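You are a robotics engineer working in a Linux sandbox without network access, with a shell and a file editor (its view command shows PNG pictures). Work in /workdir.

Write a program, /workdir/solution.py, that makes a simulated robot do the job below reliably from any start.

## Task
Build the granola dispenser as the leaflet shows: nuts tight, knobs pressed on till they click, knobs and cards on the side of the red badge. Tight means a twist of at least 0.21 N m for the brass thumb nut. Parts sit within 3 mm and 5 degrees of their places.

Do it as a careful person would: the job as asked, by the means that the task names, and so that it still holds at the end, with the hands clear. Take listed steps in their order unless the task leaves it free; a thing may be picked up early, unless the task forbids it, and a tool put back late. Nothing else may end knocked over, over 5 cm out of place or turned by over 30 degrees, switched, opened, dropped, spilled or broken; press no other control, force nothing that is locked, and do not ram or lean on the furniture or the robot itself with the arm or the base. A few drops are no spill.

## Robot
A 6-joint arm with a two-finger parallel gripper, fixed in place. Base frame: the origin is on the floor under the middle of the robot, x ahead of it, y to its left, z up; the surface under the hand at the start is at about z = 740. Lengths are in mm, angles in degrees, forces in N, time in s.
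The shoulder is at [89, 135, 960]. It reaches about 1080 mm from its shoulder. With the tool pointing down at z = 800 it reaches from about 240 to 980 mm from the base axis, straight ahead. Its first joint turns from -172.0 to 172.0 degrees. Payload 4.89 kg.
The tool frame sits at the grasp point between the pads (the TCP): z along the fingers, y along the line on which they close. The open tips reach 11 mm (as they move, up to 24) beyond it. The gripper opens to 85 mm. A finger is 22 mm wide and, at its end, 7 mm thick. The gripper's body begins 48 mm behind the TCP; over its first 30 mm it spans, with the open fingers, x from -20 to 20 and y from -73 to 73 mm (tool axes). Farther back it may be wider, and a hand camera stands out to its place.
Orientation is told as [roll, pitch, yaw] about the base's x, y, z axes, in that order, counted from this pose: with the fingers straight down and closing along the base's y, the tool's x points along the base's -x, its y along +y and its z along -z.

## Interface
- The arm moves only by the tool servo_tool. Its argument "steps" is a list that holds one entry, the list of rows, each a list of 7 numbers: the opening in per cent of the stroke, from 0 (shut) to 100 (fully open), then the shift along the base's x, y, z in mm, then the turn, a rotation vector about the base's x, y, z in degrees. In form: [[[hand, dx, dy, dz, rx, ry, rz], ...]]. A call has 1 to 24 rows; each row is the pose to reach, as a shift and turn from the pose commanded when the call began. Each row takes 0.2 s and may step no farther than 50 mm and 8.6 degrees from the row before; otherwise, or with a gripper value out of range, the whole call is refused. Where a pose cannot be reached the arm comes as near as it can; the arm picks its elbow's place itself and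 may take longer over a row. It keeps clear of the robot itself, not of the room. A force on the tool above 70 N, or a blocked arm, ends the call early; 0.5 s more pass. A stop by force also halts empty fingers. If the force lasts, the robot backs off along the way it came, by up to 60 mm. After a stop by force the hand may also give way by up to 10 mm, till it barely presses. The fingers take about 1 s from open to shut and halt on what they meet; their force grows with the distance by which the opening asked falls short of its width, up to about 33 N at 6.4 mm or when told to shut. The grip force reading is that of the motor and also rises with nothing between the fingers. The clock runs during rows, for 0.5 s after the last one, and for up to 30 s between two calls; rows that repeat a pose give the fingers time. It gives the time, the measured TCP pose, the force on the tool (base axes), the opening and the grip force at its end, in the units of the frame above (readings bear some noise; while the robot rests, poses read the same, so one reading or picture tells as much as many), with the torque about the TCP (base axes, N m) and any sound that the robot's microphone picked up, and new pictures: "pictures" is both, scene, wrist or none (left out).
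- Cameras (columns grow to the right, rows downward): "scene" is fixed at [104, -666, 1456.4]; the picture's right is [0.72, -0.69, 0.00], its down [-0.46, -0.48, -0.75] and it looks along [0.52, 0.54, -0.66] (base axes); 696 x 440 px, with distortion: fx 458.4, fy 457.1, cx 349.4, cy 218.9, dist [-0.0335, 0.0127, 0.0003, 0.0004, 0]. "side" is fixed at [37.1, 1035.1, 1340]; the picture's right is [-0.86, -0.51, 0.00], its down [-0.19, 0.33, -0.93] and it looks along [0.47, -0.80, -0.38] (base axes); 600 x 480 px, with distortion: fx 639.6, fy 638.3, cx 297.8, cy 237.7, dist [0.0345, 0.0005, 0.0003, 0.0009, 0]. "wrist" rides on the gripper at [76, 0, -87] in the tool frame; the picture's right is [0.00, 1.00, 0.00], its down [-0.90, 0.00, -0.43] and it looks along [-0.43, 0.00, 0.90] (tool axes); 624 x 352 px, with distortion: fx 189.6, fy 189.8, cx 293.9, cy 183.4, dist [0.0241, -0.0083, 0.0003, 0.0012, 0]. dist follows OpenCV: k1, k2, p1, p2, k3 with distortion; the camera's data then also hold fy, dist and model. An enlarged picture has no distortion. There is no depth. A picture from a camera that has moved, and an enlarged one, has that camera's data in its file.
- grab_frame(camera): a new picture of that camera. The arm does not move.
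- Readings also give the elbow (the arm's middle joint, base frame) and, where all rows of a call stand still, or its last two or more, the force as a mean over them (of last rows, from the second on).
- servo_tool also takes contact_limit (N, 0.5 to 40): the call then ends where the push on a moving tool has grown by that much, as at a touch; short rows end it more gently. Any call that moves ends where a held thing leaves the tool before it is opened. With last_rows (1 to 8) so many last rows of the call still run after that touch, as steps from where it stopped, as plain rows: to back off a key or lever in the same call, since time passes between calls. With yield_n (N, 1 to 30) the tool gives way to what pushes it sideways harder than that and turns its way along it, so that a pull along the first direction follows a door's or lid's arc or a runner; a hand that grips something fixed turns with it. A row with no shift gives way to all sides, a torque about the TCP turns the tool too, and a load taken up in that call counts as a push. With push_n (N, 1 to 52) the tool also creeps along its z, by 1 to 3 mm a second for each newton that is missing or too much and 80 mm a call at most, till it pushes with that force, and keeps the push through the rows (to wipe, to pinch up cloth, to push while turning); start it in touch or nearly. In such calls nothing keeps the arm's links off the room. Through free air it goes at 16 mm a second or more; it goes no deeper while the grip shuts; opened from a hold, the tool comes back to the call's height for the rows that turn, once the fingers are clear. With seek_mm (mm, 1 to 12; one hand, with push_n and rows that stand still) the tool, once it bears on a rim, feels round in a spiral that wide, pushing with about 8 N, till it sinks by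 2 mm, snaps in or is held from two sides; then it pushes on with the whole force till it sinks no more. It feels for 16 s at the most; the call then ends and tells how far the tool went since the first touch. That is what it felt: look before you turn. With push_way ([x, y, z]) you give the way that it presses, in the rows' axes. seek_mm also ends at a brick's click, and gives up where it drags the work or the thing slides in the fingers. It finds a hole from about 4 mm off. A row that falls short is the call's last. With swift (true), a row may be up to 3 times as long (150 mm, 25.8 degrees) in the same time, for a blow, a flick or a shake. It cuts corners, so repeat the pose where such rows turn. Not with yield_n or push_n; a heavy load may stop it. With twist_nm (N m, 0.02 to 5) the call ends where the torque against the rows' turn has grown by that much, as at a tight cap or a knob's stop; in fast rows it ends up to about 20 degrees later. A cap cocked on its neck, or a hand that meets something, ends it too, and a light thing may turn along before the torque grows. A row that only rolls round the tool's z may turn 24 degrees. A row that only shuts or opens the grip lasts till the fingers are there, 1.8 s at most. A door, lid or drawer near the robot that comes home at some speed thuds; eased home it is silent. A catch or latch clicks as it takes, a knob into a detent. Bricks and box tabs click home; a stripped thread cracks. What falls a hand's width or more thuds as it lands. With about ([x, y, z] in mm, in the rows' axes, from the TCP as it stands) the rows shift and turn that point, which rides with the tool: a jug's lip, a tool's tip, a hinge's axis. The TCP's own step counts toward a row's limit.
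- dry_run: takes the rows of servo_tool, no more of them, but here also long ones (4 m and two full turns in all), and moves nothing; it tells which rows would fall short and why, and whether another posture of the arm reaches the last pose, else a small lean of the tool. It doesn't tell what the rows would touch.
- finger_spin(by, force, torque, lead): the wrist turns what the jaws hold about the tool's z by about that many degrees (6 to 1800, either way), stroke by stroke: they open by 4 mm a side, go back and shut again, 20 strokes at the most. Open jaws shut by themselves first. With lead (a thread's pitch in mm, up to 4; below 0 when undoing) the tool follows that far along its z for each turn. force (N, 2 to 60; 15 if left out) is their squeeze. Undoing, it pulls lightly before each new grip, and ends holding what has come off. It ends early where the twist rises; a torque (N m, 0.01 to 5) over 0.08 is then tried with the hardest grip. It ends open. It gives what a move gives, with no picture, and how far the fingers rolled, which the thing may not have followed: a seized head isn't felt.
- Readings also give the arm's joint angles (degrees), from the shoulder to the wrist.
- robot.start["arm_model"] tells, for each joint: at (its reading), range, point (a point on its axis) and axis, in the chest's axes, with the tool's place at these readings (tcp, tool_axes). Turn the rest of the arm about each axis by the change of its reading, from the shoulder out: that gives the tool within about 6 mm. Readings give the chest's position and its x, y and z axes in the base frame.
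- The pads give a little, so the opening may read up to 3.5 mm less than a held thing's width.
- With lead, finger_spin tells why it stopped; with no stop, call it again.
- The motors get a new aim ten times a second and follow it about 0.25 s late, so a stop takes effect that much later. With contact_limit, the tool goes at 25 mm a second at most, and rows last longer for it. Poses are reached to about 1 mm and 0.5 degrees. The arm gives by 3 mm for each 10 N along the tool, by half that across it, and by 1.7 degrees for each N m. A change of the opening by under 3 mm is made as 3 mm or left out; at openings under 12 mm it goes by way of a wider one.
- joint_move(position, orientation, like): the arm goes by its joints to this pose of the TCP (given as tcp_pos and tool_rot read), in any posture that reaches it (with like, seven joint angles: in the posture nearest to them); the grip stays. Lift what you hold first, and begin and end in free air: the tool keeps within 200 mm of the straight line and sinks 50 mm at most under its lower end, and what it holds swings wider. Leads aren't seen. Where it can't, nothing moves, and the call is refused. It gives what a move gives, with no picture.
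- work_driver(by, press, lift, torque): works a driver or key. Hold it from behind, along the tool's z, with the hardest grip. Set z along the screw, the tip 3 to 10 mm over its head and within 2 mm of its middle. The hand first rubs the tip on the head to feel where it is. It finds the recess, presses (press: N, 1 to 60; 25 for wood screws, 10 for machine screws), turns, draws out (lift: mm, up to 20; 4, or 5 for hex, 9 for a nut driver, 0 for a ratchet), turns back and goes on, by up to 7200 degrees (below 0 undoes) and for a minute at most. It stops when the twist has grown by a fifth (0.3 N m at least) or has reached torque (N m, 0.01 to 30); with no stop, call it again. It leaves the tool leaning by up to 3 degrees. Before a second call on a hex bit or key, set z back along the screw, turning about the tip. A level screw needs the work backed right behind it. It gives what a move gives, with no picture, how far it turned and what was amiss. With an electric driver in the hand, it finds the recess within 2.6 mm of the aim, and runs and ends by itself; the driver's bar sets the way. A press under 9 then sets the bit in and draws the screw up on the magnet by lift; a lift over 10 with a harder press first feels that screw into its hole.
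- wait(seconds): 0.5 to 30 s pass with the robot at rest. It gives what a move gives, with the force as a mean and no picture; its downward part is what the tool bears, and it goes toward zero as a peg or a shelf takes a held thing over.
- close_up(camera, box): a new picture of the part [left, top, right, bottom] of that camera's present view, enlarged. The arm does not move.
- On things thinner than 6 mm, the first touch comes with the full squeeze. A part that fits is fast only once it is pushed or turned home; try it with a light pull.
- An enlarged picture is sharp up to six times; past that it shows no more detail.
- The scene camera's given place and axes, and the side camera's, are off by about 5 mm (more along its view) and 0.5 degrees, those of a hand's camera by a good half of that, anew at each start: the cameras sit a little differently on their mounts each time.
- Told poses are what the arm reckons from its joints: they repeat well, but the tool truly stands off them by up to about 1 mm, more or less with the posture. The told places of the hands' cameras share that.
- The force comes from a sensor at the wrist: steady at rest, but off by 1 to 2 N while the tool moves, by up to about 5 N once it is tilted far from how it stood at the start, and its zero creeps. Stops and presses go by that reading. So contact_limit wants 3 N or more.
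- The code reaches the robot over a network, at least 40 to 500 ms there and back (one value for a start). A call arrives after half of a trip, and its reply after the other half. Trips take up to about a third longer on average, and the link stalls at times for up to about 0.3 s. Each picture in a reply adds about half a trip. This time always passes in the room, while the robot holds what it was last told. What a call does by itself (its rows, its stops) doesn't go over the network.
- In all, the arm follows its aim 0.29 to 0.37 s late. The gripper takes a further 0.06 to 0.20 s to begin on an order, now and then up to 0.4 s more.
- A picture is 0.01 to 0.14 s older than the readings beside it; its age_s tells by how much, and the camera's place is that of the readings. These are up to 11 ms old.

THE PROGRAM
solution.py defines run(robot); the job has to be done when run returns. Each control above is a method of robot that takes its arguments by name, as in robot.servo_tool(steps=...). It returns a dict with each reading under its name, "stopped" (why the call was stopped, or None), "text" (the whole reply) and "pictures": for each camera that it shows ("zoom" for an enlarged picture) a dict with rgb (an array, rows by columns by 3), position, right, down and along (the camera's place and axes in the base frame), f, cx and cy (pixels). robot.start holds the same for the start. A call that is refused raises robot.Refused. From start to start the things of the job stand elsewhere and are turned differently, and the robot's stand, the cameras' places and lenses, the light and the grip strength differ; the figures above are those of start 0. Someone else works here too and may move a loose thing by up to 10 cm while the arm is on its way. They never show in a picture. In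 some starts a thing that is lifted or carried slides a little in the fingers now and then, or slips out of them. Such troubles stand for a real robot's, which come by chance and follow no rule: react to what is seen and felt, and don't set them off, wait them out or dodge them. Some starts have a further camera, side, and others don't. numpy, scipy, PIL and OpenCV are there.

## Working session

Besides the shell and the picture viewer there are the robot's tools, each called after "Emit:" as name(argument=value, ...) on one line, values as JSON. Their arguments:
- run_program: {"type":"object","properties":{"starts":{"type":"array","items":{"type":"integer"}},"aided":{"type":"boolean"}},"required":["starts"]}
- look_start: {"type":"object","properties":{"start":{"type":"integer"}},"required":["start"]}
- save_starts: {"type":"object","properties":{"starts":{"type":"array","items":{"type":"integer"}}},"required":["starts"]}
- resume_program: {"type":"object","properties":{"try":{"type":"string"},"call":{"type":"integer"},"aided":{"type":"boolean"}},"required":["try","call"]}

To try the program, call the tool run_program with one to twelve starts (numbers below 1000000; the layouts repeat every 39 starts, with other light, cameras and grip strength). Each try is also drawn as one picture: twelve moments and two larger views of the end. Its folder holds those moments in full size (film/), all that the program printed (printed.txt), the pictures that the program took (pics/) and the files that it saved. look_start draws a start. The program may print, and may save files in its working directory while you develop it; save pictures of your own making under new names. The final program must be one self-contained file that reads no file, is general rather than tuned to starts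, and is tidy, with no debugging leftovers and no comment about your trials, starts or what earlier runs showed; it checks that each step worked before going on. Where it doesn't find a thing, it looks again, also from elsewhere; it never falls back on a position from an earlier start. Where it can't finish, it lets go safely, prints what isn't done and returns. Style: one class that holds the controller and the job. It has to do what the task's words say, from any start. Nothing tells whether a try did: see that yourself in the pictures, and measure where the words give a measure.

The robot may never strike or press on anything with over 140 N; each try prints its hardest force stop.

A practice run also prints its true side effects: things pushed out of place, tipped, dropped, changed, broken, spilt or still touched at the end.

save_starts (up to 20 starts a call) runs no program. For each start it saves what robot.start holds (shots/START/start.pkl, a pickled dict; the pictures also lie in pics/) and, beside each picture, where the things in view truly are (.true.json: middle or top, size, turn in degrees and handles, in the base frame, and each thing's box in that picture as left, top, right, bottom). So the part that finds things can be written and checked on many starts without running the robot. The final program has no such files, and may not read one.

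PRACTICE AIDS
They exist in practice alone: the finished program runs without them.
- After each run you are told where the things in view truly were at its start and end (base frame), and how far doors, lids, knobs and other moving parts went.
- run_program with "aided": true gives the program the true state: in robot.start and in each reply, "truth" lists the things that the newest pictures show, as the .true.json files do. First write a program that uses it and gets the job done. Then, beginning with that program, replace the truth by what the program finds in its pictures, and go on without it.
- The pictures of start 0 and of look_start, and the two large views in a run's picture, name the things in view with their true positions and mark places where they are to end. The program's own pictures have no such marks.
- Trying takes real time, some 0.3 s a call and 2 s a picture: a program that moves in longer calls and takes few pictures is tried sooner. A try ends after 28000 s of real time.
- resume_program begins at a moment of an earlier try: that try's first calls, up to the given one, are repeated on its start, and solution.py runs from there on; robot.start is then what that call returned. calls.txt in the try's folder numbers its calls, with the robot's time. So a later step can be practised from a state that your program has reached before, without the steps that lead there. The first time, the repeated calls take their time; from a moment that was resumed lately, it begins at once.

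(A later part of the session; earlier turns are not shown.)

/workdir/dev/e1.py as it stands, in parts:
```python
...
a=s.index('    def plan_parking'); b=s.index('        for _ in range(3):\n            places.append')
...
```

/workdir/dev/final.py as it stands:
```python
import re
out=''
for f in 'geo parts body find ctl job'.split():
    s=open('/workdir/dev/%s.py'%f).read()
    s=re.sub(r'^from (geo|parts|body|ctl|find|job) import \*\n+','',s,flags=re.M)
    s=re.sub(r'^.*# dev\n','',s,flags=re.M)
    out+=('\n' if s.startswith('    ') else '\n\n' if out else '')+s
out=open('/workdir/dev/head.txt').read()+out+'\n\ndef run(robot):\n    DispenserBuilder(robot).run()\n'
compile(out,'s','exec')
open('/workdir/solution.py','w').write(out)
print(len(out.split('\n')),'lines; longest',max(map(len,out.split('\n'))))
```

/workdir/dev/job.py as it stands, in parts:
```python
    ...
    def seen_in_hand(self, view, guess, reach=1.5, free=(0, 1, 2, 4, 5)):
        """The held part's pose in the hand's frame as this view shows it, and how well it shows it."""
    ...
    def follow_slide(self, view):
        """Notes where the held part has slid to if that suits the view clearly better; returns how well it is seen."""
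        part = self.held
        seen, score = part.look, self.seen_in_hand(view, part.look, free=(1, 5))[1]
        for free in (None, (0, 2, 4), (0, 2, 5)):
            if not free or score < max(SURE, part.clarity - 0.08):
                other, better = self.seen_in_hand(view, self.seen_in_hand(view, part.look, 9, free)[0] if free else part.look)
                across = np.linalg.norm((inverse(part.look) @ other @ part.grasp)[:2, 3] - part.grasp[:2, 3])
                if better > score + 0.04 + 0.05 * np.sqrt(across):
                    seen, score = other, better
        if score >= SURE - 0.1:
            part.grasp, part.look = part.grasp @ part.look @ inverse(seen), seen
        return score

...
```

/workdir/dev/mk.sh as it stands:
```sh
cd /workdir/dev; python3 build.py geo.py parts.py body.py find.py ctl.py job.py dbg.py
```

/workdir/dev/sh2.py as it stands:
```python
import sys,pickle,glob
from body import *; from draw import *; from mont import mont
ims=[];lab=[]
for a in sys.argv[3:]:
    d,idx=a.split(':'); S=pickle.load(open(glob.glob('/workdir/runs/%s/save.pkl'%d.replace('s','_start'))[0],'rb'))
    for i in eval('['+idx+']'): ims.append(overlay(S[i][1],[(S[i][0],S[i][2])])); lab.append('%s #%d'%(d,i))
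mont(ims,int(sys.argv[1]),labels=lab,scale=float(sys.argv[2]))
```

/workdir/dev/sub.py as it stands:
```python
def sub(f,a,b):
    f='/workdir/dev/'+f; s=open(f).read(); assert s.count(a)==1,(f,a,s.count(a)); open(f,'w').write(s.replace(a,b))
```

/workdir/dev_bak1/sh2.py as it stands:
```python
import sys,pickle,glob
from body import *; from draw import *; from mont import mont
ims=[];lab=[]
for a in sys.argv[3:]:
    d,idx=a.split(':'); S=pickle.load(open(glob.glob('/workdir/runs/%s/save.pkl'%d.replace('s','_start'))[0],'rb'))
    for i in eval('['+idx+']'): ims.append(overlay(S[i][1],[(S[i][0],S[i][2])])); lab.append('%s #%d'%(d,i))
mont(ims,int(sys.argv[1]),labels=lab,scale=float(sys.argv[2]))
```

Emit:
run_program(starts=[215,221,222,223,224,225,226,227,228,229,230,231])

```text
start 215: the program ran to its end; ended at 1737 s after 690 calls; force stops 0; side effects: none; picture: runs/053_start215/film.png
truly, at the start (base frame, mm): crumb catcher middle [449.0, -190.0, 748.0], turned -138.0 degrees; wooden bridge middle [527.0, -267.0, 745.0], turned 40.0 degrees; dispenser chute middle [768.0, -2.0, 758.0], turned -38.0 degrees; wheel housing middle [851.0, -95.0, 770.0], turned -127.0 degrees; hopper seal middle [909.0, -43.0, 747.0], turned -135.0 degrees; clear hopper middle [796.0, -225.0, 792.0], turned -151.0 degrees; hopper lid middle [947.0, -138.0, 754.0], turned 139.0 degrees; paddle wheel middle [686.0, -147.0, 759.0], turned -147.0 degrees; orange granola card middle [200.0, -462.0, 771.0], turned -135.0 degrees; dispenser chute middle [256.0, -584.0, 758.0], turned 95.0 degrees; wheel housing middle [409.0, -511.0, 770.0], turned 86.0 degrees; hopper seal middle [162.0, -627.0, 747.0], turned -67.0 degrees; clear hopper middle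 [700.0, -627.0, 792.0], turned -46.0 degrees; hopper lid middle [378.0, -650.0, 754.0], turned 179.0 degrees; paddle wheel middle [325.0, -344.0, 759.0], turned -141.0 degrees; teal muesli card middle [231.0, -493.0, 771.0], turned -135.0 degrees
truly, at the end (base frame, mm): crumb catcher middle [633.0, -351.0, 759.0], turned -134.0 degrees; wooden bridge middle [633.0, -350.0, 843.0], turned 45.0 degrees; dispenser chute middle [670.0, -314.0, 844.0], turned 46.0 degrees; wheel housing middle [669.0, -314.0, 885.0], turned -134.0 degrees; hopper seal middle [669.0, -314.0, 917.0], turned -135.0 degrees; clear hopper middle [667.0, -311.0, 964.0], turned -134.0 degrees; hopper lid middle [669.0, -313.0, 1023.0], turned 136.0 degrees; paddle wheel middle [663.0, -307.0, 888.0], turned -135.0 degrees; orange granola card middle [635.0, -279.0, 1014.0], turned -134.0 degrees; dispenser chute middle [596.0, -387.0, 844.0], turned 45.0 degrees; wheel housing middle [596.0, -386.0, 885.0], turned 46.0 degrees; hopper seal middle [596.0, -386.0, 917.0], turned 46.0 degrees; clear hopper middle [593.0, -383.0, 964.0], turned -134.0 degrees; hopper lid middle [596.0, -386.0, 1023.0], turned -135.0 degrees; paddle wheel middle [590.0, -380.0, 888.0], turned -135.0 degrees; teal muesli card middle [562.0, -352.0, 1014.0], turned -134.0 degrees
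While fitting the knob: the knob slipped out of the fingers.
While fitting the hopper: the hopper slipped out of the fingers.
The dispenser is built.

start 221: the program ran to its end; ended at 1683 s after 667 calls; force stops 0; side effects: none; picture: runs/053_start221/film.png
truly, at the start (base frame, mm): crumb catcher middle [579.0, -122.0, 748.0], turned -91.0 degrees; wooden bridge middle [677.0, -159.0, 745.0], turned -87.0 degrees; dispenser chute middle [691.0, 124.0, 758.0], turned 178.0 degrees; wheel housing middle [604.0, 133.0, 770.0], turned -38.0 degrees; hopper seal middle [733.0, 270.0, 747.0], turned 7.0 degrees; clear hopper middle [879.0, 77.0, 792.0], turned 143.0 degrees; hopper lid middle [860.0, 226.0, 754.0], turned -31.0 degrees; paddle wheel middle [686.0, 50.0, 759.0], turned -99.0 degrees; orange granola card middle [541.0, -535.0, 771.0], turned -105.0 degrees; dispenser chute middle [788.0, -375.0, 758.0], turned 111.0 degrees; wheel housing middle [992.0, -524.0, 770.0], turned -72.0 degrees; hopper seal middle [710.0, -471.0, 747.0], turned -12.0 degrees; clear hopper middle [1015.0, -400.0, 792.0], turned -127.0 degrees; hopper lid middle [857.0, -491.0, 754.0], turned 112.0 degrees; paddle wheel middle [591.0, -340.0, 759.0], turned -87.0 degrees; teal muesli card middle [584.0, -546.0, 771.0], turned -105.0 degrees
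truly, at the end (base frame, mm): crumb catcher middle [795.0, -150.0, 759.0], turned -90.0 degrees; wooden bridge middle [794.0, -149.0, 843.0], turned -90.0 degrees; dispenser chute middle [795.0, -97.0, 844.0], turned 90.0 degrees; wheel housing middle [795.0, -96.0, 885.0], turned -90.0 degrees; hopper seal middle [795.0, -96.0, 917.0], turned 0.0 degrees; clear hopper middle [791.0, -96.0, 964.0], turned -90.0 degrees; hopper lid middle [796.0, -97.0, 1023.0], turned -90.0 degrees; paddle wheel middle [784.0, -97.0, 888.0], turned -90.0 degrees; orange granola card middle [748.0, -96.0, 1014.0], turned -90.0 degrees; dispenser chute middle [794.0, -202.0, 844.0], turned 90.0 degrees; wheel housing middle [794.0, -202.0, 885.0], turned -90.0 degrees; hopper seal middle [794.0, -202.0, 917.0], turned 90.0 degrees; clear hopper middle [790.0, -202.0, 964.0], turned -90.0 degrees; hopper lid middle [794.0, -201.0, 1023.0], turned 90.0 degrees; paddle wheel middle [784.0, -203.0, 888.0], turned -90.0 degrees; teal muesli card middle [746.0, -201.0, 1014.0], turned -90.0 degrees
While fitting the catcher: the catcher could not be picked up.
The dispenser is built.

start 222: the program ran to its end; ended at 2281 s after 971 calls; force stops 0; side effects: none; picture: runs/053_start222/film.png
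truly, at the start (base frame, mm): crumb catcher middle [630.0, -7.0, 748.0], turned -92.0 degrees; wooden bridge middle [723.0, 4.0, 745.0], turned -88.0 degrees; dispenser chute middle [660.0, 367.0, 758.0], turned 176.0 degrees; wheel housing middle [780.0, 219.0, 770.0], turned 41.0 degrees; hopper seal middle [772.0, 405.0, 747.0], turned -139.0 degrees; clear hopper middle [934.0, 218.0, 792.0], turned -105.0 degrees; hopper lid middle [903.0, 354.0, 754.0], turned -147.0 degrees; paddle wheel middle [631.0, 203.0, 759.0], turned -79.0 degrees; orange granola card middle [680.0, -296.0, 771.0], turned -77.0 degrees; dispenser chute middle [769.0, -183.0, 758.0], turned -85.0 degrees; wheel housing middle [656.0, -428.0, 770.0], turned 157.0 degrees; hopper seal middle [1079.0, -228.0, 747.0], turned -48.0 degrees; clear hopper middle [922.0, -212.0, 792.0], turned 165.0 degrees; hopper lid middle [811.0, -371.0, 754.0], turned -88.0 degrees; paddle wheel middle [628.0, -189.0, 759.0], turned -94.0 degrees; teal muesli card middle [723.0, -286.0, 771.0], turned -77.0 degrees
truly, at the end (base frame, mm): crumb catcher middle [846.0, 0.0, 759.0], turned -90.0 degrees; wooden bridge middle [845.0, 0.0, 843.0], turned -90.0 degrees; dispenser chute middle [846.0, 52.0, 844.0], turned 89.0 degrees; wheel housing middle [846.0, 52.0, 885.0], turned 89.0 degrees; hopper seal middle [845.0, 52.0, 917.0], turned 179.0 degrees; clear hopper middle [842.0, -52.0, 964.0], turned -90.0 degrees; hopper lid middle [845.0, 51.0, 1023.0], turned 179.0 degrees; paddle wheel middle [836.0, 52.0, 888.0], turned -91.0 degrees; orange granola card middle [797.0, 53.0, 1014.0], turned -91.0 degrees; dispenser chute middle [846.0, -52.0, 844.0], turned 180.0 degrees; wheel housing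 middle [846.0, -52.0, 885.0], turned 90.0 degrees; hopper seal middle [846.0, -52.0, 917.0], turned -90.0 degrees; clear hopper middle [842.0, 51.0, 964.0], turned -91.0 degrees; hopper lid middle [845.0, -52.0, 1023.0], turned -90.0 degrees; paddle wheel middle [835.0, -52.0, 888.0], turned -90.0 degrees; teal muesli card middle [796.0, -52.0, 1014.0], turned -90.0 degrees
While fitting the catcher: the catcher could not be picked up.
While fitting the lid: the lid slipped out of the fingers.
While fitting the lid: the lid does not go in.
While fitting the lid: the lid does not go in.
The dispenser is built.

start 223: the program ran to its end; ended at 1474 s after 599 calls; force stops 0; side effects: none; picture: runs/053_start223/film.png
truly, at the start (base frame, mm): crumb catcher middle [511.0, -106.0, 748.0], turned -95.0 degrees; wooden bridge middle [629.0, -98.0, 745.0], turned -90.0 degrees; dispenser chute middle [654.0, 114.0, 758.0], turned 180.0 degrees; wheel housing middle [750.0, 345.0, 770.0], turned 114.0 degrees; hopper seal middle [643.0, 228.0, 747.0], turned 131.0 degrees; clear hopper middle [771.0, 116.0, 792.0], turned -95.0 degrees; hopper lid middle [778.0, 235.0, 754.0], turned -94.0 degrees; paddle wheel middle [531.0, 94.0, 759.0], turned -109.0 degrees; orange granola card middle [509.0, -499.0, 771.0], turned -84.0 degrees; dispenser chute middle [763.0, -301.0, 758.0], turned -5.0 degrees; wheel housing middle [635.0, -416.0, 770.0], turned 4.0 degrees; hopper seal middle [764.0, -423.0, 747.0], turned -172.0 degrees; clear hopper middle [896.0, -301.0, 792.0], turned 68.0 degrees; hopper lid middle [745.0, -601.0, 754.0], turned 66.0 degrees; paddle wheel middle [610.0, -317.0, 759.0], turned -88.0 degrees; teal muesli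 card middle [553.0, -494.0, 771.0], turned -84.0 degrees
truly, at the end (base frame, mm): crumb catcher middle [746.0, -101.0, 759.0], turned -89.0 degrees; wooden bridge middle [745.0, -100.0, 843.0], turned -90.0 degrees; dispenser chute middle [746.0, -48.0, 844.0], turned 90.0 degrees; wheel housing middle [746.0, -47.0, 885.0], turned 90.0 degrees; hopper seal middle [746.0, -46.0, 917.0], turned 90.0 degrees; clear hopper middle [742.0, -46.0, 964.0], turned -90.0 degrees; hopper lid middle [746.0, -46.0, 1023.0], turned -90.0 degrees; paddle wheel middle [735.0, -47.0, 888.0], turned -90.0 degrees; orange granola card middle [698.0, -45.0, 1014.0], turned -90.0 degrees; dispenser chute middle [745.0, -151.0, 844.0], turned 0.0 degrees; wheel housing middle [744.0, -152.0, 885.0], turned 90.0 degrees; hopper seal middle [744.0, -151.0, 917.0], turned -180.0 degrees; clear hopper middle [741.0, -151.0, 964.0], turned -90.0 degrees; hopper lid middle [745.0, -151.0, 1023.0], turned 90.0 degrees; paddle wheel middle [734.0, -152.0, 888.0], turned -90.0 degrees; teal muesli card middle [696.0, -151.0, 1014.0], turned -90.0 degrees
The dispenser is built.

start 224: the program ran to its end; ended at 1515 s after 625 calls; force stops 0; side effects: none; picture: runs/053_start224/film.png
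truly, at the start (base frame, mm): crumb catcher middle [508.0, -77.0, 748.0], turned -93.0 degrees; wooden bridge middle [631.0, -114.0, 745.0], turned -91.0 degrees; dispenser chute middle [676.0, 109.0, 758.0], turned -76.0 degrees; wheel housing middle [655.0, 231.0, 770.0], turned -114.0 degrees; hopper seal middle [749.0, 319.0, 747.0], turned 9.0 degrees; clear hopper middle [799.0, 112.0, 792.0], turned -88.0 degrees; hopper lid middle [804.0, 223.0, 754.0], turned -93.0 degrees; paddle wheel middle [528.0, 78.0, 759.0], turned -91.0 degrees; orange granola card middle [495.0, -391.0, 771.0], turned -104.0 degrees; dispenser chute middle [662.0, -339.0, 758.0], turned -74.0 degrees; wheel housing middle [597.0, -547.0, 770.0], turned 160.0 degrees; hopper seal middle [663.0, -448.0, 747.0], turned -152.0 degrees; clear hopper middle [948.0, -234.0, 792.0], turned 164.0 degrees; hopper lid middle [804.0, -465.0, 754.0], turned 51.0 degrees; paddle wheel middle [519.0, -254.0, 759.0], turned -111.0 degrees; teal muesli card middle [538.0, -402.0, 771.0], turned -104.0 degrees
truly, at the end (base frame, mm): crumb catcher middle [745.0, -100.0, 759.0], turned -90.0 degrees; wooden bridge middle [745.0, -99.0, 843.0], turned -90.0 degrees; dispenser chute middle [746.0, -47.0, 844.0], turned 180.0 degrees; wheel housing middle [746.0, -47.0, 885.0], turned -90.0 degrees; hopper seal middle [746.0, -48.0, 917.0], turned 0.0 degrees; clear hopper middle [742.0, -48.0, 964.0], turned -90.0 degrees; hopper lid middle [746.0, -48.0, 1023.0], turned -89.0 degrees; paddle wheel middle [735.0, -47.0, 888.0], turned -90.0 degrees; orange granola card middle [699.0, -48.0, 1014.0], turned -89.0 degrees; dispenser chute middle [744.0, -151.0, 844.0], turned -90.0 degrees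; wheel housing middle [744.0, -151.0, 885.0], turned 89.0 degrees; hopper seal middle [744.0, -151.0, 917.0], turned -91.0 degrees; clear hopper middle [740.0, -152.0, 964.0], turned -91.0 degrees; hopper lid middle [744.0, -152.0, 1023.0], turned 88.0 degrees; paddle wheel middle [734.0, -150.0, 888.0], turned -91.0 degrees; teal muesli card middle [696.0, -151.0, 1014.0], turned -91.0 degrees
While fitting the knob: the knob could not be picked up.
The dispenser is built.

start 225: the program ran to its end; ended at 1530 s after 597 calls; force stops 0; side effects: none; picture: runs/053_start225/film.png
truly, at the start (base frame, mm): crumb catcher middle [619.0, 10.0, 748.0], turned -92.0 degrees; wooden bridge middle [716.0, -22.0, 745.0], turned -90.0 degrees; dispenser chute middle [674.0, 415.0, 758.0], turned 70.0 degrees; wheel housing middle [764.0, 227.0, 770.0], turned 3.0 degrees; hopper seal middle [792.0, 380.0, 747.0], turned 17.0 degrees; clear hopper middle [897.0, 207.0, 792.0], turned -77.0 degrees; hopper lid middle [927.0, 352.0, 754.0], turned -56.0 degrees; paddle wheel middle [615.0, 189.0, 759.0], turned -98.0 degrees; orange granola card middle [652.0, -321.0, 771.0], turned -123.0 degrees; dispenser chute middle [761.0, -208.0, 758.0], turned -81.0 degrees; wheel housing middle [1049.0, -118.0, 770.0], turned -162.0 degrees; hopper seal middle [803.0, -482.0, 747.0], turned -3.0 degrees; clear hopper middle [867.0, -214.0, 792.0], turned -99.0 degrees; hopper lid middle [1072.0, -261.0, 754.0], turned 23.0 degrees; paddle wheel middle [662.0, -216.0, 759.0], turned -56.0 degrees; teal muesli card middle [689.0, -345.0, 771.0], turned -123.0 degrees
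truly, at the end (base frame, mm): crumb catcher middle [846.0, 0.0, 759.0], turned -90.0 degrees; wooden bridge middle [846.0, 0.0, 843.0], turned -90.0 degrees; dispenser chute middle [845.0, 52.0, 844.0], turned 0.0 degrees; wheel housing middle [845.0, 52.0, 885.0], turned -90.0 degrees; hopper seal middle [844.0, 52.0, 917.0], turned 0.0 degrees; clear hopper middle [840.0, 52.0, 964.0], turned -90.0 degrees; hopper lid middle [844.0, 52.0, 1023.0], turned -90.0 degrees; paddle wheel middle [835.0, 51.0, 888.0], turned -90.0 degrees; orange granola card middle [796.0, 53.0, 1014.0], turned -90.0 degrees; dispenser chute middle [846.0, -51.0, 844.0], turned 180.0 degrees; wheel housing middle [845.0, -51.0, 885.0], turned -90.0 degrees; hopper seal middle [845.0, -51.0, 917.0], turned 90.0 degrees; clear hopper middle [841.0, -52.0, 964.0], turned -91.0 degrees; hopper lid middle [845.0, -52.0, 1023.0], turned -1.0 degrees; paddle wheel middle [836.0, -51.0, 888.0], turned -91.0 degrees; teal muesli card middle [797.0, -51.0, 1014.0], turned -91.0 degrees
The dispenser is built.

start 226: the program ran to its end; ended at 1604 s after 594 calls; force stops 0; side effects: none; picture: runs/053_start226/film.png
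truly, at the start (base frame, mm): crumb catcher middle [502.0, -31.0, 748.0], turned -97.0 degrees; wooden bridge middle [613.0, -15.0, 745.0], turned -82.0 degrees; dispenser chute middle [525.0, 304.0, 758.0], turned -99.0 degrees; wheel housing middle [660.0, 207.0, 770.0], turned -172.0 degrees; hopper seal middle [612.0, 431.0, 747.0], turned 74.0 degrees; clear hopper middle [793.0, 256.0, 792.0], turned -141.0 degrees; hopper lid middle [807.0, 407.0, 754.0], turned 89.0 degrees; paddle wheel middle [543.0, 176.0, 759.0], turned -59.0 degrees; orange granola card middle [513.0, -405.0, 771.0], turned -115.0 degrees; dispenser chute middle [962.0, -292.0, 758.0], turned -158.0 degrees; wheel housing middle [659.0, -303.0, 770.0], turned 156.0 degrees; hopper seal middle [849.0, -497.0, 747.0], turned -131.0 degrees; clear hopper middle [773.0, -210.0, 792.0], turned 167.0 degrees; hopper lid middle [773.0, -344.0, 754.0], turned -87.0 degrees; paddle wheel middle [628.0, -196.0, 759.0], turned -103.0 degrees; teal muesli card middle [553.0, -424.0, 771.0], turned -115.0 degrees
truly, at the end (base frame, mm): crumb catcher middle [746.0, 0.0, 759.0], turned -90.0 degrees; wooden bridge middle [746.0, 1.0, 843.0], turned -90.0 degrees; dispenser chute middle [746.0, 52.0, 844.0], turned -180.0 degrees; wheel housing middle [746.0, 53.0, 885.0], turned 90.0 degrees; hopper seal middle [746.0, 53.0, 917.0], turned 0.0 degrees; clear hopper middle [741.0, 53.0, 964.0], turned -90.0 degrees; hopper lid middle [745.0, 53.0, 1023.0], turned 90.0 degrees; paddle wheel middle [736.0, 53.0, 888.0], turned -90.0 degrees; orange granola card middle [698.0, 53.0, 1014.0], turned -90.0 degrees; dispenser chute middle [746.0, -51.0, 844.0], turned 90.0 degrees; wheel housing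 middle [746.0, -51.0, 885.0], turned 90.0 degrees; hopper seal middle [746.0, -51.0, 917.0], turned -90.0 degrees; clear hopper middle [742.0, -51.0, 964.0], turned -90.0 degrees; hopper lid middle [746.0, -51.0, 1023.0], turned -90.0 degrees; paddle wheel middle [736.0, -50.0, 888.0], turned -90.0 degrees; teal muesli card middle [697.0, -50.0, 1014.0], turned -90.0 degrees
The dispenser is built.

start 227: the program ran to its end; ended at 2136 s after 869 calls; force stops 0; side effects: none; picture: runs/053_start227/film.png
truly, at the start (base frame, mm): crumb catcher middle [610.0, -194.0, 748.0], turned -93.0 degrees; wooden bridge middle [717.0, -148.0, 745.0], turned -91.0 degrees; dispenser chute middle [778.0, 30.0, 758.0], turned -87.0 degrees; wheel housing middle [723.0, 141.0, 770.0], turned -168.0 degrees; hopper seal middle [711.0, 288.0, 747.0], turned -13.0 degrees; clear hopper middle [891.0, 67.0, 792.0], turned -91.0 degrees; hopper lid middle [821.0, 261.0, 754.0], turned 4.0 degrees; paddle wheel middle [662.0, 59.0, 759.0], turned -104.0 degrees; orange granola card middle [640.0, -581.0, 771.0], turned -102.0 degrees; dispenser chute middle [701.0, -442.0, 758.0], turned 98.0 degrees; wheel housing middle [1011.0, -391.0, 770.0], turned -111.0 degrees; hopper seal middle [863.0, -673.0, 747.0], turned 153.0 degrees; clear hopper middle [869.0, -374.0, 792.0], turned -86.0 degrees; hopper lid middle [948.0, -523.0, 754.0], turned -83.0 degrees; paddle wheel middle [711.0, -327.0, 759.0], turned -102.0 degrees; teal muesli card middle [683.0, -590.0, 771.0], turned -102.0 degrees
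truly, at the end (base frame, mm): crumb catcher middle [846.0, -150.0, 759.0], turned -89.0 degrees; wooden bridge middle [846.0, -150.0, 843.0], turned -90.0 degrees; dispenser chute middle [846.0, -99.0, 844.0], turned -180.0 degrees; wheel housing middle [846.0, -99.0, 885.0], turned 90.0 degrees; hopper seal middle [846.0, -98.0, 917.0], turned -180.0 degrees; clear hopper middle [844.0, -204.0, 964.0], turned -90.0 degrees; hopper lid middle [846.0, -98.0, 1023.0], turned 0.0 degrees; paddle wheel middle [837.0, -203.0, 888.0], turned 90.0 degrees; orange granola card middle [799.0, -98.0, 1014.0], turned -90.0 degrees; dispenser chute middle [847.0, -202.0, 844.0], turned 90.0 degrees; wheel housing middle [848.0, -203.0, 885.0], turned -90.0 degrees; hopper seal middle [847.0, -203.0, 917.0], turned -90.0 degrees; clear hopper middle [842.0, -98.0, 964.0], turned -90.0 degrees; hopper lid middle [848.0, -204.0, 1023.0], turned -90.0 degrees; paddle wheel middle [836.0, -99.0, 888.0], turned -90.0 degrees; teal muesli card middle [799.0, -204.0, 1014.0], turned -90.0 degrees
While fitting the wheel: the wheel slipped out of the fingers.
While fitting the wheel: the hopper could not be picked up.
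While fitting the wheel: the hopper slipped out of the fingers.
The dispenser is built.

start 228: the program ran to its end; ended at 1665 s after 676 calls; force stops 0; side effects: none; picture: runs/053_start228/film.png
truly, at the start (base frame, mm): crumb catcher middle [520.0, 12.0, 748.0], turned 93.0 degrees; wooden bridge middle [616.0, 19.0, 745.0], turned -87.0 degrees; dispenser chute middle [667.0, 237.0, 758.0], turned 23.0 degrees; wheel housing middle [511.0, 268.0, 770.0], turned -97.0 degrees; hopper seal middle [495.0, 418.0, 747.0], turned 95.0 degrees; clear hopper middle [790.0, 232.0, 792.0], turned -90.0 degrees; hopper lid middle [770.0, 391.0, 754.0], turned 25.0 degrees; paddle wheel middle [557.0, 195.0, 759.0], turned -93.0 degrees; orange granola card middle [523.0, -429.0, 771.0], turned -86.0 degrees; dispenser chute middle [647.0, -189.0, 758.0], turned -96.0 degrees; wheel housing middle [821.0, -365.0, 770.0], turned -114.0 degrees; hopper seal middle [713.0, -280.0, 747.0], turned -94.0 degrees; clear hopper middle [921.0, -179.0, 792.0], turned -15.0 degrees; hopper lid middle [665.0, -445.0, 754.0], turned 31.0 degrees; paddle wheel middle [536.0, -208.0, 759.0], turned -69.0 degrees; teal muesli card middle [566.0, -426.0, 771.0], turned -86.0 degrees
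truly, at the end (base frame, mm): crumb catcher middle [745.0, 0.0, 759.0], turned 89.0 degrees; wooden bridge middle [745.0, 0.0, 843.0], turned -90.0 degrees; dispenser chute middle [745.0, 52.0, 844.0], turned -91.0 degrees; wheel housing middle [744.0, 53.0, 885.0], turned -90.0 degrees; hopper seal middle [744.0, 52.0, 917.0], turned 90.0 degrees; clear hopper middle [740.0, 52.0, 964.0], turned -90.0 degrees; hopper lid middle [745.0, 52.0, 1023.0], turned 0.0 degrees; paddle wheel middle [735.0, 53.0, 888.0], turned -90.0 degrees; orange granola card middle [697.0, 52.0, 1014.0], turned -90.0 degrees; dispenser chute middle [745.0, -52.0, 844.0], turned 179.0 degrees; wheel housing middle [746.0, -52.0, 885.0], turned -91.0 degrees; hopper seal middle [746.0, -53.0, 917.0], turned -1.0 degrees; clear hopper middle [742.0, -52.0, 964.0], turned -91.0 degrees; hopper lid middle [746.0, -53.0, 1023.0], turned 89.0 degrees; paddle wheel middle [734.0, -53.0, 888.0], turned -91.0 degrees; teal muesli card middle [697.0, -52.0, 1014.0], turned -90.0 degrees
While fitting the chute: the chute slipped out of the fingers.
While fitting the chute: the chute slipped out of the fingers.
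The dispenser is built.

start 229: the program ran to its end; ended at 1530 s after 595 calls; force stops 0; side effects: none; picture: runs/053_start229/film.png
truly, at the start (base frame, mm): crumb catcher middle [508.0, -52.0, 748.0], turned -85.0 degrees; wooden bridge middle [608.0, -49.0, 745.0], turned -89.0 degrees; dispenser chute middle [902.0, -125.0, 758.0], turned 74.0 degrees; wheel housing middle [602.0, 389.0, 770.0], turned -88.0 degrees; hopper seal middle [670.0, 307.0, 747.0], turned -93.0 degrees; clear hopper middle [703.0, 169.0, 792.0], turned -89.0 degrees; hopper lid middle [782.0, 291.0, 754.0], turned -77.0 degrees; paddle wheel middle [574.0, 130.0, 759.0], turned -87.0 degrees; orange granola card middle [552.0, -382.0, 771.0], turned -87.0 degrees; dispenser chute middle [620.0, -492.0, 758.0], turned -19.0 degrees; wheel housing middle [749.0, -511.0, 770.0], turned 159.0 degrees; hopper seal middle [887.0, -263.0, 747.0], turned -81.0 degrees; clear hopper middle [744.0, -267.0, 792.0], turned 178.0 degrees; hopper lid middle [765.0, -406.0, 754.0], turned -84.0 degrees; paddle wheel middle [530.0, -243.0, 759.0], turned -61.0 degrees; teal muesli card middle [596.0, -380.0, 771.0], turned -87.0 degrees
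truly, at the end (base frame, mm): crumb catcher middle [745.0, -51.0, 759.0], turned -90.0 degrees; wooden bridge middle [745.0, -50.0, 843.0], turned -90.0 degrees; dispenser chute middle [746.0, 2.0, 844.0], turned 0.0 degrees; wheel housing middle [745.0, 1.0, 885.0], turned -90.0 degrees; hopper seal middle [746.0, 1.0, 917.0], turned -90.0 degrees; clear hopper middle [742.0, 1.0, 964.0], turned -90.0 degrees; hopper lid middle [746.0, 1.0, 1023.0], turned -90.0 degrees; paddle wheel middle [736.0, 0.0, 888.0], turned -90.0 degrees; orange granola card middle [697.0, 0.0, 1014.0], turned -90.0 degrees; dispenser chute middle [746.0, -102.0, 844.0], turned -90.0 degrees; wheel housing middle [747.0, -102.0, 885.0], turned 90.0 degrees; hopper seal middle [747.0, -102.0, 917.0], turned 0.0 degrees; clear hopper middle [743.0, -102.0, 964.0], turned -91.0 degrees; hopper lid middle [748.0, -103.0, 1023.0], turned -91.0 degrees; paddle wheel middle [736.0, -103.0, 888.0], turned -90.0 degrees; teal muesli card middle [698.0, -102.0, 1014.0], turned -91.0 degrees
The dispenser is built.

start 230: the program ran to its end; ended at 2175 s after 771 calls; force stops 0; side effects: none; picture: runs/053_start230/film.png
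truly, at the start (base frame, mm): crumb catcher middle [604.0, -44.0, 748.0], turned 105.0 degrees; wooden bridge middle [718.0, -73.0, 745.0], turned -92.0 degrees; dispenser chute middle [735.0, 133.0, 758.0], turned -70.0 degrees; wheel housing middle [613.0, 384.0, 770.0], turned 86.0 degrees; hopper seal middle [748.0, 310.0, 747.0], turned -84.0 degrees; clear hopper middle [872.0, 164.0, 792.0], turned 139.0 degrees; hopper lid middle [887.0, 318.0, 754.0], turned -131.0 degrees; paddle wheel middle [618.0, 108.0, 759.0], turned -91.0 degrees; orange granola card middle [609.0, -429.0, 771.0], turned -98.0 degrees; dispenser chute middle [812.0, -284.0, 758.0], turned -86.0 degrees; wheel housing middle [921.0, -491.0, 770.0], turned 113.0 degrees; hopper seal middle [821.0, -369.0, 747.0], turned -13.0 degrees; clear hopper middle [939.0, -271.0, 792.0], turned -88.0 degrees; hopper lid middle [961.0, -385.0, 754.0], turned -90.0 degrees; paddle wheel middle [720.0, -287.0, 759.0], turned -89.0 degrees; teal muesli card middle [653.0, -435.0, 771.0], turned -98.0 degrees
truly, at the end (base frame, mm): crumb catcher middle [846.0, -51.0, 759.0], turned 90.0 degrees; wooden bridge middle [846.0, -50.0, 843.0], turned -90.0 degrees; dispenser chute middle [847.0, 2.0, 844.0], turned -180.0 degrees; wheel housing middle [847.0, 1.0, 885.0], turned 90.0 degrees; hopper seal middle [847.0, 2.0, 917.0], turned -90.0 degrees; clear hopper middle [842.0, 1.0, 964.0], turned -90.0 degrees; hopper lid middle [846.0, 1.0, 1023.0], turned -180.0 degrees; paddle wheel middle [836.0, 1.0, 888.0], turned -91.0 degrees; orange granola card middle [799.0, 2.0, 1014.0], turned -90.0 degrees; dispenser chute middle [847.0, -102.0, 844.0], turned -180.0 degrees; wheel housing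 middle [847.0, -102.0, 885.0], turned 90.0 degrees; hopper seal middle [847.0, -102.0, 917.0], turned 0.0 degrees; clear hopper middle [844.0, -101.0, 964.0], turned -90.0 degrees; hopper lid middle [848.0, -101.0, 1023.0], turned -90.0 degrees; paddle wheel middle [836.0, -101.0, 888.0], turned -90.0 degrees; teal muesli card middle [799.0, -101.0, 1014.0], turned -90.0 degrees
While fitting the catcher: the catcher slipped out of the fingers.
While fitting the catcher: the catcher slipped out of the fingers.
While fitting the nut: the nut slipped out of the fingers.
While fitting the housing: the housing could not be picked up.
While fitting the seal: the seal slipped out of the fingers.
The dispenser is built.

start 231: the program ran to its end; ended at 1566 s after 658 calls; force stops 0; side effects: none; picture: runs/053_start231/film.png
truly, at the start (base frame, mm): crumb catcher middle [573.0, -81.0, 748.0], turned -90.0 degrees; wooden bridge middle [668.0, -93.0, 745.0], turned -86.0 degrees; dispenser chute middle [556.0, 173.0, 758.0], turned 76.0 degrees; wheel housing middle [647.0, 164.0, 770.0], turned -69.0 degrees; hopper seal middle [709.0, 306.0, 747.0], turned 137.0 degrees; clear hopper middle [814.0, 162.0, 792.0], turned -95.0 degrees; hopper lid middle [834.0, 276.0, 754.0], turned 178.0 degrees; paddle wheel middle [616.0, 87.0, 759.0], turned -88.0 degrees; orange granola card middle [670.0, -387.0, 771.0], turned -96.0 degrees; dispenser chute middle [703.0, -295.0, 758.0], turned -91.0 degrees; wheel housing middle [591.0, -592.0, 770.0], turned 1.0 degrees; hopper seal middle [890.0, -562.0, 747.0], turned 119.0 degrees; clear hopper middle [822.0, -301.0, 792.0], turned -87.0 degrees; hopper lid middle [890.0, -442.0, 754.0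], turned 5.0 degrees; paddle wheel middle [595.0, -283.0, 759.0], turned -87.0 degrees; teal muesli card middle [713.0, -391.0, 771.0], turned -96.0 degrees
truly, at the end (base frame, mm): crumb catcher middle [796.0, -101.0, 759.0], turned -89.0 degrees; wooden bridge middle [795.0, -100.0, 843.0], turned -90.0 degrees; dispenser chute middle [795.0, -48.0, 844.0], turned 0.0 degrees; wheel housing middle [796.0, -48.0, 885.0], turned -89.0 degrees; hopper seal middle [796.0, -48.0, 917.0], turned 91.0 degrees; clear hopper middle [791.0, -48.0, 964.0], turned -89.0 degrees; hopper lid middle [795.0, -49.0, 1023.0], turned -179.0 degrees; paddle wheel middle [785.0, -48.0, 888.0], turned -89.0 degrees; orange granola card middle [747.0, -49.0, 1014.0], turned -89.0 degrees; dispenser chute middle [796.0, -152.0, 844.0], turned 180.0 degrees; wheel housing middle [796.0, -153.0, 885.0], turned 90.0 degrees; hopper seal middle [796.0, -153.0, 917.0], turned 180.0 degrees; clear hopper middle [792.0, -153.0, 964.0], turned -91.0 degrees; hopper lid middle [796.0, -154.0, 1023.0], turned -1.0 degrees; paddle wheel middle [786.0, -153.0, 888.0], turned -90.0 degrees; teal muesli card middle [748.0, -153.0, 1014.0], turned -91.0 degrees
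While fitting the nut: the nut slipped out of the fingers.
While fitting the hopper: the hopper could not be picked up.
The dispenser is built.
```

```bash
cd /workdir/dev; python3 an.py 053 1500 | awk '/^053_start/{p=($1~/222|227/)} p' | cut -c1-900
```

```text
053_start222 calls 970 The dispenser is built. | catcher0@72 catcher 0.11#3; 
   catcher0@74 catcher could not be picked up; s280@86 catcher(618,57,750)t176 0.72/0.89/42.5; s30@94 catcher(617,57,750)t0 0.79/1.00/46.6#4; knob1@397 hand 0.41#139; @439 take hopper 0>0 t0 c3; seal1@453 hand 0.31#163; s280@470 hopper(717,268,792)t0 0.54/1.00/55.0; s30@478 hopper(717,268,792)t0 0.55/1.00/55.1#165; @478 take seal 45>45 t0 c39; @506 take seal 0>0 t0 c1; @529 take hopper 0>0 t0 c4; hopper1@567 hand 0.34#196; 
   lid-1@654 lid slipped out of the fingers; s280@666 lid(851,300,755)t0 0.87/0.99/39.4; s30@675 lid(851,300,754)t0 0.80/0.98/38.0#221; lid1@729 hand 0.42#241; 
   lid1@814 lid does not go in; 
   lid1@927 lid does not go in; lid1 probes46
053_start227 calls 868 The dispenser is built. | chute-1@182 hand 0.39#44; housing-1@226 hand 0.37#70; @235 take hopper 0>0 t0 c2; s280@266 hopper(649,178,793)t0 0.51/1.00/47.0; s30@274 hopper(650,178,793)t0 0.56/1.00/59.0#82; @327 take wheel 0>0 t0 c10; 
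   wheel1@343 wheel slipped out of the fingers; s280@364 wheel(816,36,760)t0 0.65/0.79/15.2; s30@374 wheel(817,36,759)t180 0.70/0.83/19.9#107; @379 take hopper 0>0 t0 c1; wheel1@382 hopper 0.32#110; 
   wheel1@382 hopper could not be picked up; s280@394 hopper(898,65,793)t0 0.54/0.50/38.8; s30@402 hopper(899,65,793)t0 0.55/1.00/48.9#111; @407 take hopper 0>0 t0 c1; 
   wheel1@423 hopper slipped out of the fingers; s30@443 hopper(691,-378,795)t1 0.03/1.00/-58.4#118; s280@443 hopper(581,-255,788)t90 0.52/1.00/41.9; s30@452 hopper(580,-256,787)t90 0.45/1.00/29.9#119; @457 take wheel 0>0 t0 c10; @483 take wheel 0>0 t0 c11; knob1 probes6; @616 take seal 45>45 t0 c25; @643 take seal 0>0 t0 c1; @666 take hopper 45>45 t0 c11; s280@698 hopper(708,-404,793)t0 0.56/1.00/56.8; s30@706 hopper(708,-404,793)t0 0.56/1.00/58.4#200; @706 take hopper 0>0 t0 c0; @728 take hopper 0>0 t0 c6
```

```bash
cd /workdir/runs/053_start222 && awk '/checkpoint lid -1/{f=1} f' log.txt | grep -v "in hand\|stop touch\|sighting" | cut -c1-140 | head -70
```

```text
 633 checkpoint lid -1
 639    measure hopper moved [-0.3  -0.31  0.  ] r[0.   0.   0.13] 0.49 #216
 639 TAKE lid [902.82 354.04 739.9 ] r[ 0.    0.   32.79] lean 0 -> 0 to tilt 0 [846.4   50.95] cost 5.0  width 23.8 t 1700.4
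 641    measure lid moved [0.51 0.18 0.  ] r[ 0.    0.   -0.01] 0.92 #217
 644    measure lid moved [0.17 0.35 0.  ] r[0.   0.   0.04] 0.77 #218
 647    grip 24.1 28.1 [ 1.9 -0.1  0.7]
 648    measure lid moved [-0.21  0.18  0.  ] r[ 0.  0. -0.] 0.82 #219
 648    grasp off plan [ 0.12 -0.31  0.15] r[-0.2   0.02  0.31]
 651    stop stopped in row 11: the held thing left the tool; the commanded pose is now the measured one [0.7 0.8 0.7] heard: thud
 654 TROUBLE the lid slipped out of the fingers
 654 look for lid [ 824.23  322.29 1045.1 ] r[-0.02  0.   32.82]
 675    confirm lid 4 [851.44 299.89 739.46] r[  0.09  -0.05 116.7 ] #221
 677    measure nut moved [0.41 0.02 0.  ] r[0. 0. 0.] 0.77 #222
 679    measure nut moved [ 0.14 -0.01  0.  ] r[0. 0. 0.] 0.72 #223
 679    studs apart 230.02822992080513
 686    measure hopper moved [0.05 0.08 0.  ] r[0.   0.   0.01] 0.5 #224
 686 TAKE lid [851.44 299.89 739.9 ] r[  0.    0.  116.7] lean 15 -> 15 to tilt 0 [846.1   51.26] cost 8.3  width 23.8 t 1801.0
 688    measure lid moved [-0.1  -0.15  0.  ] r[ 0.    0.   -0.04] 0.9 #225
 691    measure lid moved [0.22 0.04 0.  ] r[0.   0.   0.04] 0.86 #226
 694    grip 23.8 28.4 [ 2.9 -0.4 -1.2]
 695    measure lid moved [ 0.26 -0.35  0.  ] r[ 0.    0.   -0.09] 0.84 #227
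 695    grasp off plan [-0.44 -0.46  0.15] r[ 0.04 -0.18 -0.05]
 705    short [0.41 0.34 0.9 ] [ 0.41 -0.39  1.3 ]
 709    measure lid moved [-0.27  0.03  0.  ] r[ 0.    0.   -0.07] 0.72 #233
 709 checkpoint lid 1
 715    measure hopper moved [-0.6  -0.48  0.  ] r[0.   0.   0.02] 0.5 #234
 715 TAKE lid [ 811.19 -371.03  739.9 ] r[0.   0.   2.27] lean 0 -> 0 to tilt 0 [847.11 -52.14] cost 1.0  width 23.8 t 1858.0
 717    measure lid moved [0.47 0.44 0.  ] r[ 0.    0.   -0.13] 0.89 #235
 720    measure lid moved [-0.24 -0.1   0.  ] r[0.   0.   0.09] 0.82 #236
 723    grip 24.1 28.4 [1.2 1.3 1.1]
 724    measure lid moved [0.13 0.81 0.  ] r[0.   0.   0.04] 0.86 #237
 724    grasp off plan [-0.43 -0.32  0.45] r[-0.1  -0.05 -0.1 ]
 734    short [0.39 0.08 7.9 ] [-0.   0.6  1.5]
 737    short [0.99 0.09 7.8 ] [ 0.3 -0.6  1.5]
 740    short [0.92 0.98 8.1 ] [-1.3 -0.1  1.5]
 742    short [-0.08  0.98  8.2 ] [-0.9 -0.4  1.5]
 745    short [-0.38  1.21  7.8 ] [0.5 0.2 0.4]
 748    short [-1.02  0.64  8.  ] [0.2 0.1 0.9]
 751    short [-0.41 -1.09  7.9 ] [-0.2 -0.4  1. ]
 754    short [ 0.29 -1.09  7.8 ] [-0.   0.9  0.7]
 763    short [ 0.49 -0.29  7.8 ] [ 0.4 -0.1  0.9]
 766    short [ 2.19 -0.38  7.9 ] [-0.8  1.2  1.3]
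 768    short [1.99 0.12 7.8 ] [-0.2  0.9  0.9]
 771    short [1.38 1.72 7.7 ] [-0.1 -0.1  0.4]
 774    short [-1.12  2.11  8.  ] [-0.2 -1.   1.2]
 777    short [-1.71 -0.36  8.2 ] [ 0.5 -0.4  1.8]
 780    short [-1.06 -2.48  7.8 ] [ 0.1 -0.3  0.8]
 783    short [ 1.1  -2.55  7.8 ] [0.4 0.  1.1]
 792    short [-0.01 -0.45  7.6 ] [-0.1  0.5  0.6]
 795    short [1.79 0.15 7.8 ] [-0.5 -0.2 -0.1]
 798    short [1.12 1.59 7.9 ] [-1.2  0.5  1.3]
 800    short [0.02 1.28 7.8 ] [-0.7  0.7  1.6]
 803    short [-0.55  1.05  7.9 ] [ 0.3 -0.7  0.7]
 806    short [-1.74  0.54  7.5 ] [ 0.5 -0.1  0.5]
 809    short [-0.74 -1.15  7.7 ] [-0.5 -0.7  1. ]
 812    short [ 1.06 -1.05  7.8 ] [-0.   0.1  1.4]
 814 TROUBLE the lid does not go in
 826    measure nut moved [-0.12 -0.3   0.  ] r[0. 0. 0.] 0.76 #271
 828    measure nut moved [0.07 0.26 0.  ] r[0. 0. 0.] 0.73 #272
 828    studs apart 230.21756537084366
 834    measure hopper moved [-0.22 -0.18  0.  ] r[0.   0.   0.33] 0.5 #273
 834 TAKE lid [710.39 300.35 739.9 ] r[ 0.   0.  -0.1] lean 0 -> 0 to tilt 0 [846.64 -51.53] cost 0.5  width 23.8 t 2047.3
 836    measure lid moved [-0.51  0.06  0.  ] r[0.   0.   6.81] 0.9 #274
 839    measure lid moved [-0.11 -0.08  0.  ] r[0.   0.   0.12] 0.89 #275
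 842    grip 24.1 29.0 [2.1 0.9 0.9]
 843    measure lid moved [0.31 0.44 0.  ] r[ 0.    0.   -0.04] 0.76 #276
 843    grasp off plan [ 0.31 -0.43  0.05] r[ 0.16 -0.15 -0.01]
 853    short [-0.17  0.47  7.8 ] [ 1.  -0.5  1.8]
 856    short [0.93 0.27 7.8 ] [-0.6  0.6  0.5]
 859    short [0.83 1.21 7.9 ] [0.4 0.6 1.3]
```

```bash
cd /workdir/runs/053_start222 && awk '$1>=724 && $1<=733 || $1>=843 && $1<=852 || $1>=925' log.txt | grep -v "stop touch\|sighting" | cut -c1-125 | head -60; cd ../../dev; python3 sh2.py 3 0.6 053s222:234,238,244,273,277,282
```

```text
 724    measure lid moved [0.13 0.81 0.  ] r[0.   0.   0.04] 0.86 #237
 724    grasp off plan [-0.43 -0.32  0.45] r[-0.1  -0.05 -0.1 ]
 724    in hand [-0.16  0.    0.36] r[ 0.   -0.07 -0.03] 0.89 #238
 729    in hand [ 0.   -0.03  0.  ] r[-0.   -0.    6.08] 0.77 #239
 729    in hand [-0.19 -0.06 -0.09] r[-0.01  0.09  6.03] 0.82 #240
 729    in hand [-4.37  0.    4.28] r[ 0.    5.26 -0.  ] 0.42 #241
 729    in hand [-1.46  0.33  1.43] r[0.   0.63 0.19] 0.47 #242
 729    in hand [-0.22  0.06 -0.06] r[-0.   -0.    6.06] 0.8 #243
 729    in hand [ 0.03 -0.13 -0.04] r[ 0.    0.08 -0.04] 0.81 #244
 732    in hand [-0.   -0.02  0.  ] r[-0.   -0.    6.03] 0.78 #245
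 732    in hand [-0.16 -0.04 -0.06] r[-0.    0.04  6.05] 0.82 #246
 732    in hand [-2.64  0.    2.58] r[-0.    1.83 -0.  ] 0.46 #247
 732    in hand [ 0.59 -0.21 -0.48] r[-0.  -1.1  1.2] 0.49 #248
 732    in hand [-0.17  0.05 -0.06] r[-0.   -0.    6.08] 0.8 #249
 732    in hand [ 0.02 -0.09 -0.01] r[ 0.    0.02 -0.04] 0.82 #250
 843    measure lid moved [0.31 0.44 0.  ] r[ 0.    0.   -0.04] 0.76 #276
 843    grasp off plan [ 0.31 -0.43  0.05] r[ 0.16 -0.15 -0.01]
 843    in hand [-0.18 -0.01  0.31] r[-0.   -0.03  0.01] 0.79 #277
 848    in hand [-0.    0.04  0.  ] r[ 0.   -0.    5.11] 0.77 #278
 848    in hand [ 0.18  0.05 -0.19] r[ 0.   -0.06  5.23] 0.79 #279
 851    in hand [-0.    0.06  0.  ] r[-0.   -0.    5.22] 0.83 #280
 851    in hand [ 0.14  0.08 -0.06] r[-0.   -0.04  5.25] 0.85 #281
 925    short [ 1.16 -1.43  7.9 ] [-0.5  0.1  0.9]
 927 TROUBLE the lid does not go in
 928    in hand [-0.01  0.02  0.  ] r[-0.   -0.    5.78] 0.82 #290
 928    in hand [0.15 0.06 0.01] r[-0.    0.03  5.9 ] 0.85 #291
 931    in hand [0.01 0.04 0.  ] r[-0.    0.    5.95] 0.83 #292
 931    in hand [0.16 0.07 0.03] r[-0.    0.05  5.98] 0.86 #293
 939    measure nut moved [ 0.12 -0.05  0.  ] r[0. 0. 0.] 0.76 #294
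 941    measure nut moved [-0.11 -0.31  0.  ] r[0. 0. 0.] 0.74 #295
 941    studs apart 229.98369391912058
 947    measure hopper moved [ 0.37 -0.18  0.  ] r[0.   0.   0.34] 0.5 #296
 947 TAKE lid [710.42 300.36 739.9 ] r[ 0.    0.   -0.09] lean 0 -> 0 to tilt 0 [846.46 -51.32] cost 0.6  width 23.8 t 2230.9
 949    measure lid moved [-0.45 -0.11  0.  ] r[0.   0.   5.95] 0.9 #297
 952    measure lid moved [ 0.15 -0.05  0.  ] r[0.   0.   0.09] 0.89 #298
 955    grip 24.1 28.5 [1.5 0.9 1.7]
 956    measure lid moved [-0.03  0.44  0.  ] r[0.   0.   0.01] 0.78 #299
 956    grasp off plan [ 0.3  -0.48  0.65] r[ 0.37 -0.2  -0.22]
 956    in hand [-0.23  0.    0.41] r[0.   0.   0.03] 0.81 #300
 961    in hand [-0.   -0.03  0.  ] r[ 0.   0.  -0.1] 0.79 #301
 961    in hand [ 0.16 -0.04 -0.19] r[ 0.   -0.05 -0.06] 0.81 #302
 964    in hand [0.   0.03 0.  ] r[ 0.    0.   -0.11] 0.83 #303
 964    in hand [ 0.14  0.02 -0.12] r[-0.   -0.   -0.09] 0.84 #304
 966    short [-0.38 -0.08  0.8 ] [0.5 0.5 1.6]
 970    measure lid moved [0.11 0.29 0.  ] r[ 0.    0.   -0.13] 0.78 #305
```

View /tmp/a.png

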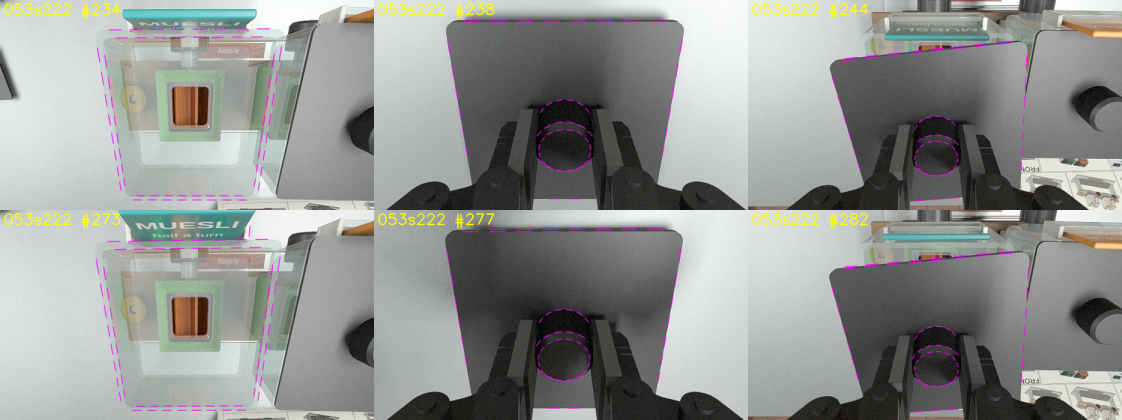

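```bash
cd /workdir/dev && cat > e.py <<'EOF'
from sub import sub
sub('job.py', """        seen, score = part.look, self.seen_in_hand(view, part.look, free=(1, 5))[1]
""", """        fixed = (1,) if part.kind == 'lid' else (1, 5)      # the pads fix these ways; a lid can turn on its round handle
        seen, score = part.look, self.seen_in_hand(view, part.look, free=fixed)[1]
""")
EOF
python3 e.py && python3 final.py && cat > unused.py <<'EOF'
import ast,collections,re
src=open('/workdir/solution.py').read(); tree=ast.parse(src)
words=collections.Counter(re.findall(r'[A-Za-z_]\w*',src))
names=[n.name for n in ast.walk(tree) if isinstance(n,(ast.FunctionDef,ast.ClassDef))]
for n in tree.body:
    if isinstance(n,ast.Assign): names+=[x.id for t in n.targets for x in ast.walk(t) if isinstance(x,ast.Name)]
print('unused',[n for n in names if words[n]<2])
for f in ast.walk(tree):
    if isinstance(f,ast.FunctionDef):
        st={x.id for x in ast.walk(f) if isinstance(x,ast.Name) and isinstance(x.ctx,ast.Store)}|{a.arg for a in f.args.args}
        ld={x.id for x in ast.walk(f) if isinstance(x,ast.Name) and isinstance(x.ctx,ast.Load)}
        if st-ld-{'_','self'}: print(f.name,st-ld-{'_','self'})
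print([w for w in ('log','fmt','heard','checkpoint','CALLS','pickle','open') if re.search(r'(?<![\w.])'+w+r'\(',src)])
print(collections.Counter(min(len(l)//10*10,140) for l in src.split('\n') if len(l)>=120))
EOF
python3 unused.py; sh mk.sh
```

```text
1978 lines; longest 148
unused ['__init__']
[]
Counter({120: 57, 130: 29, 140: 6})
```

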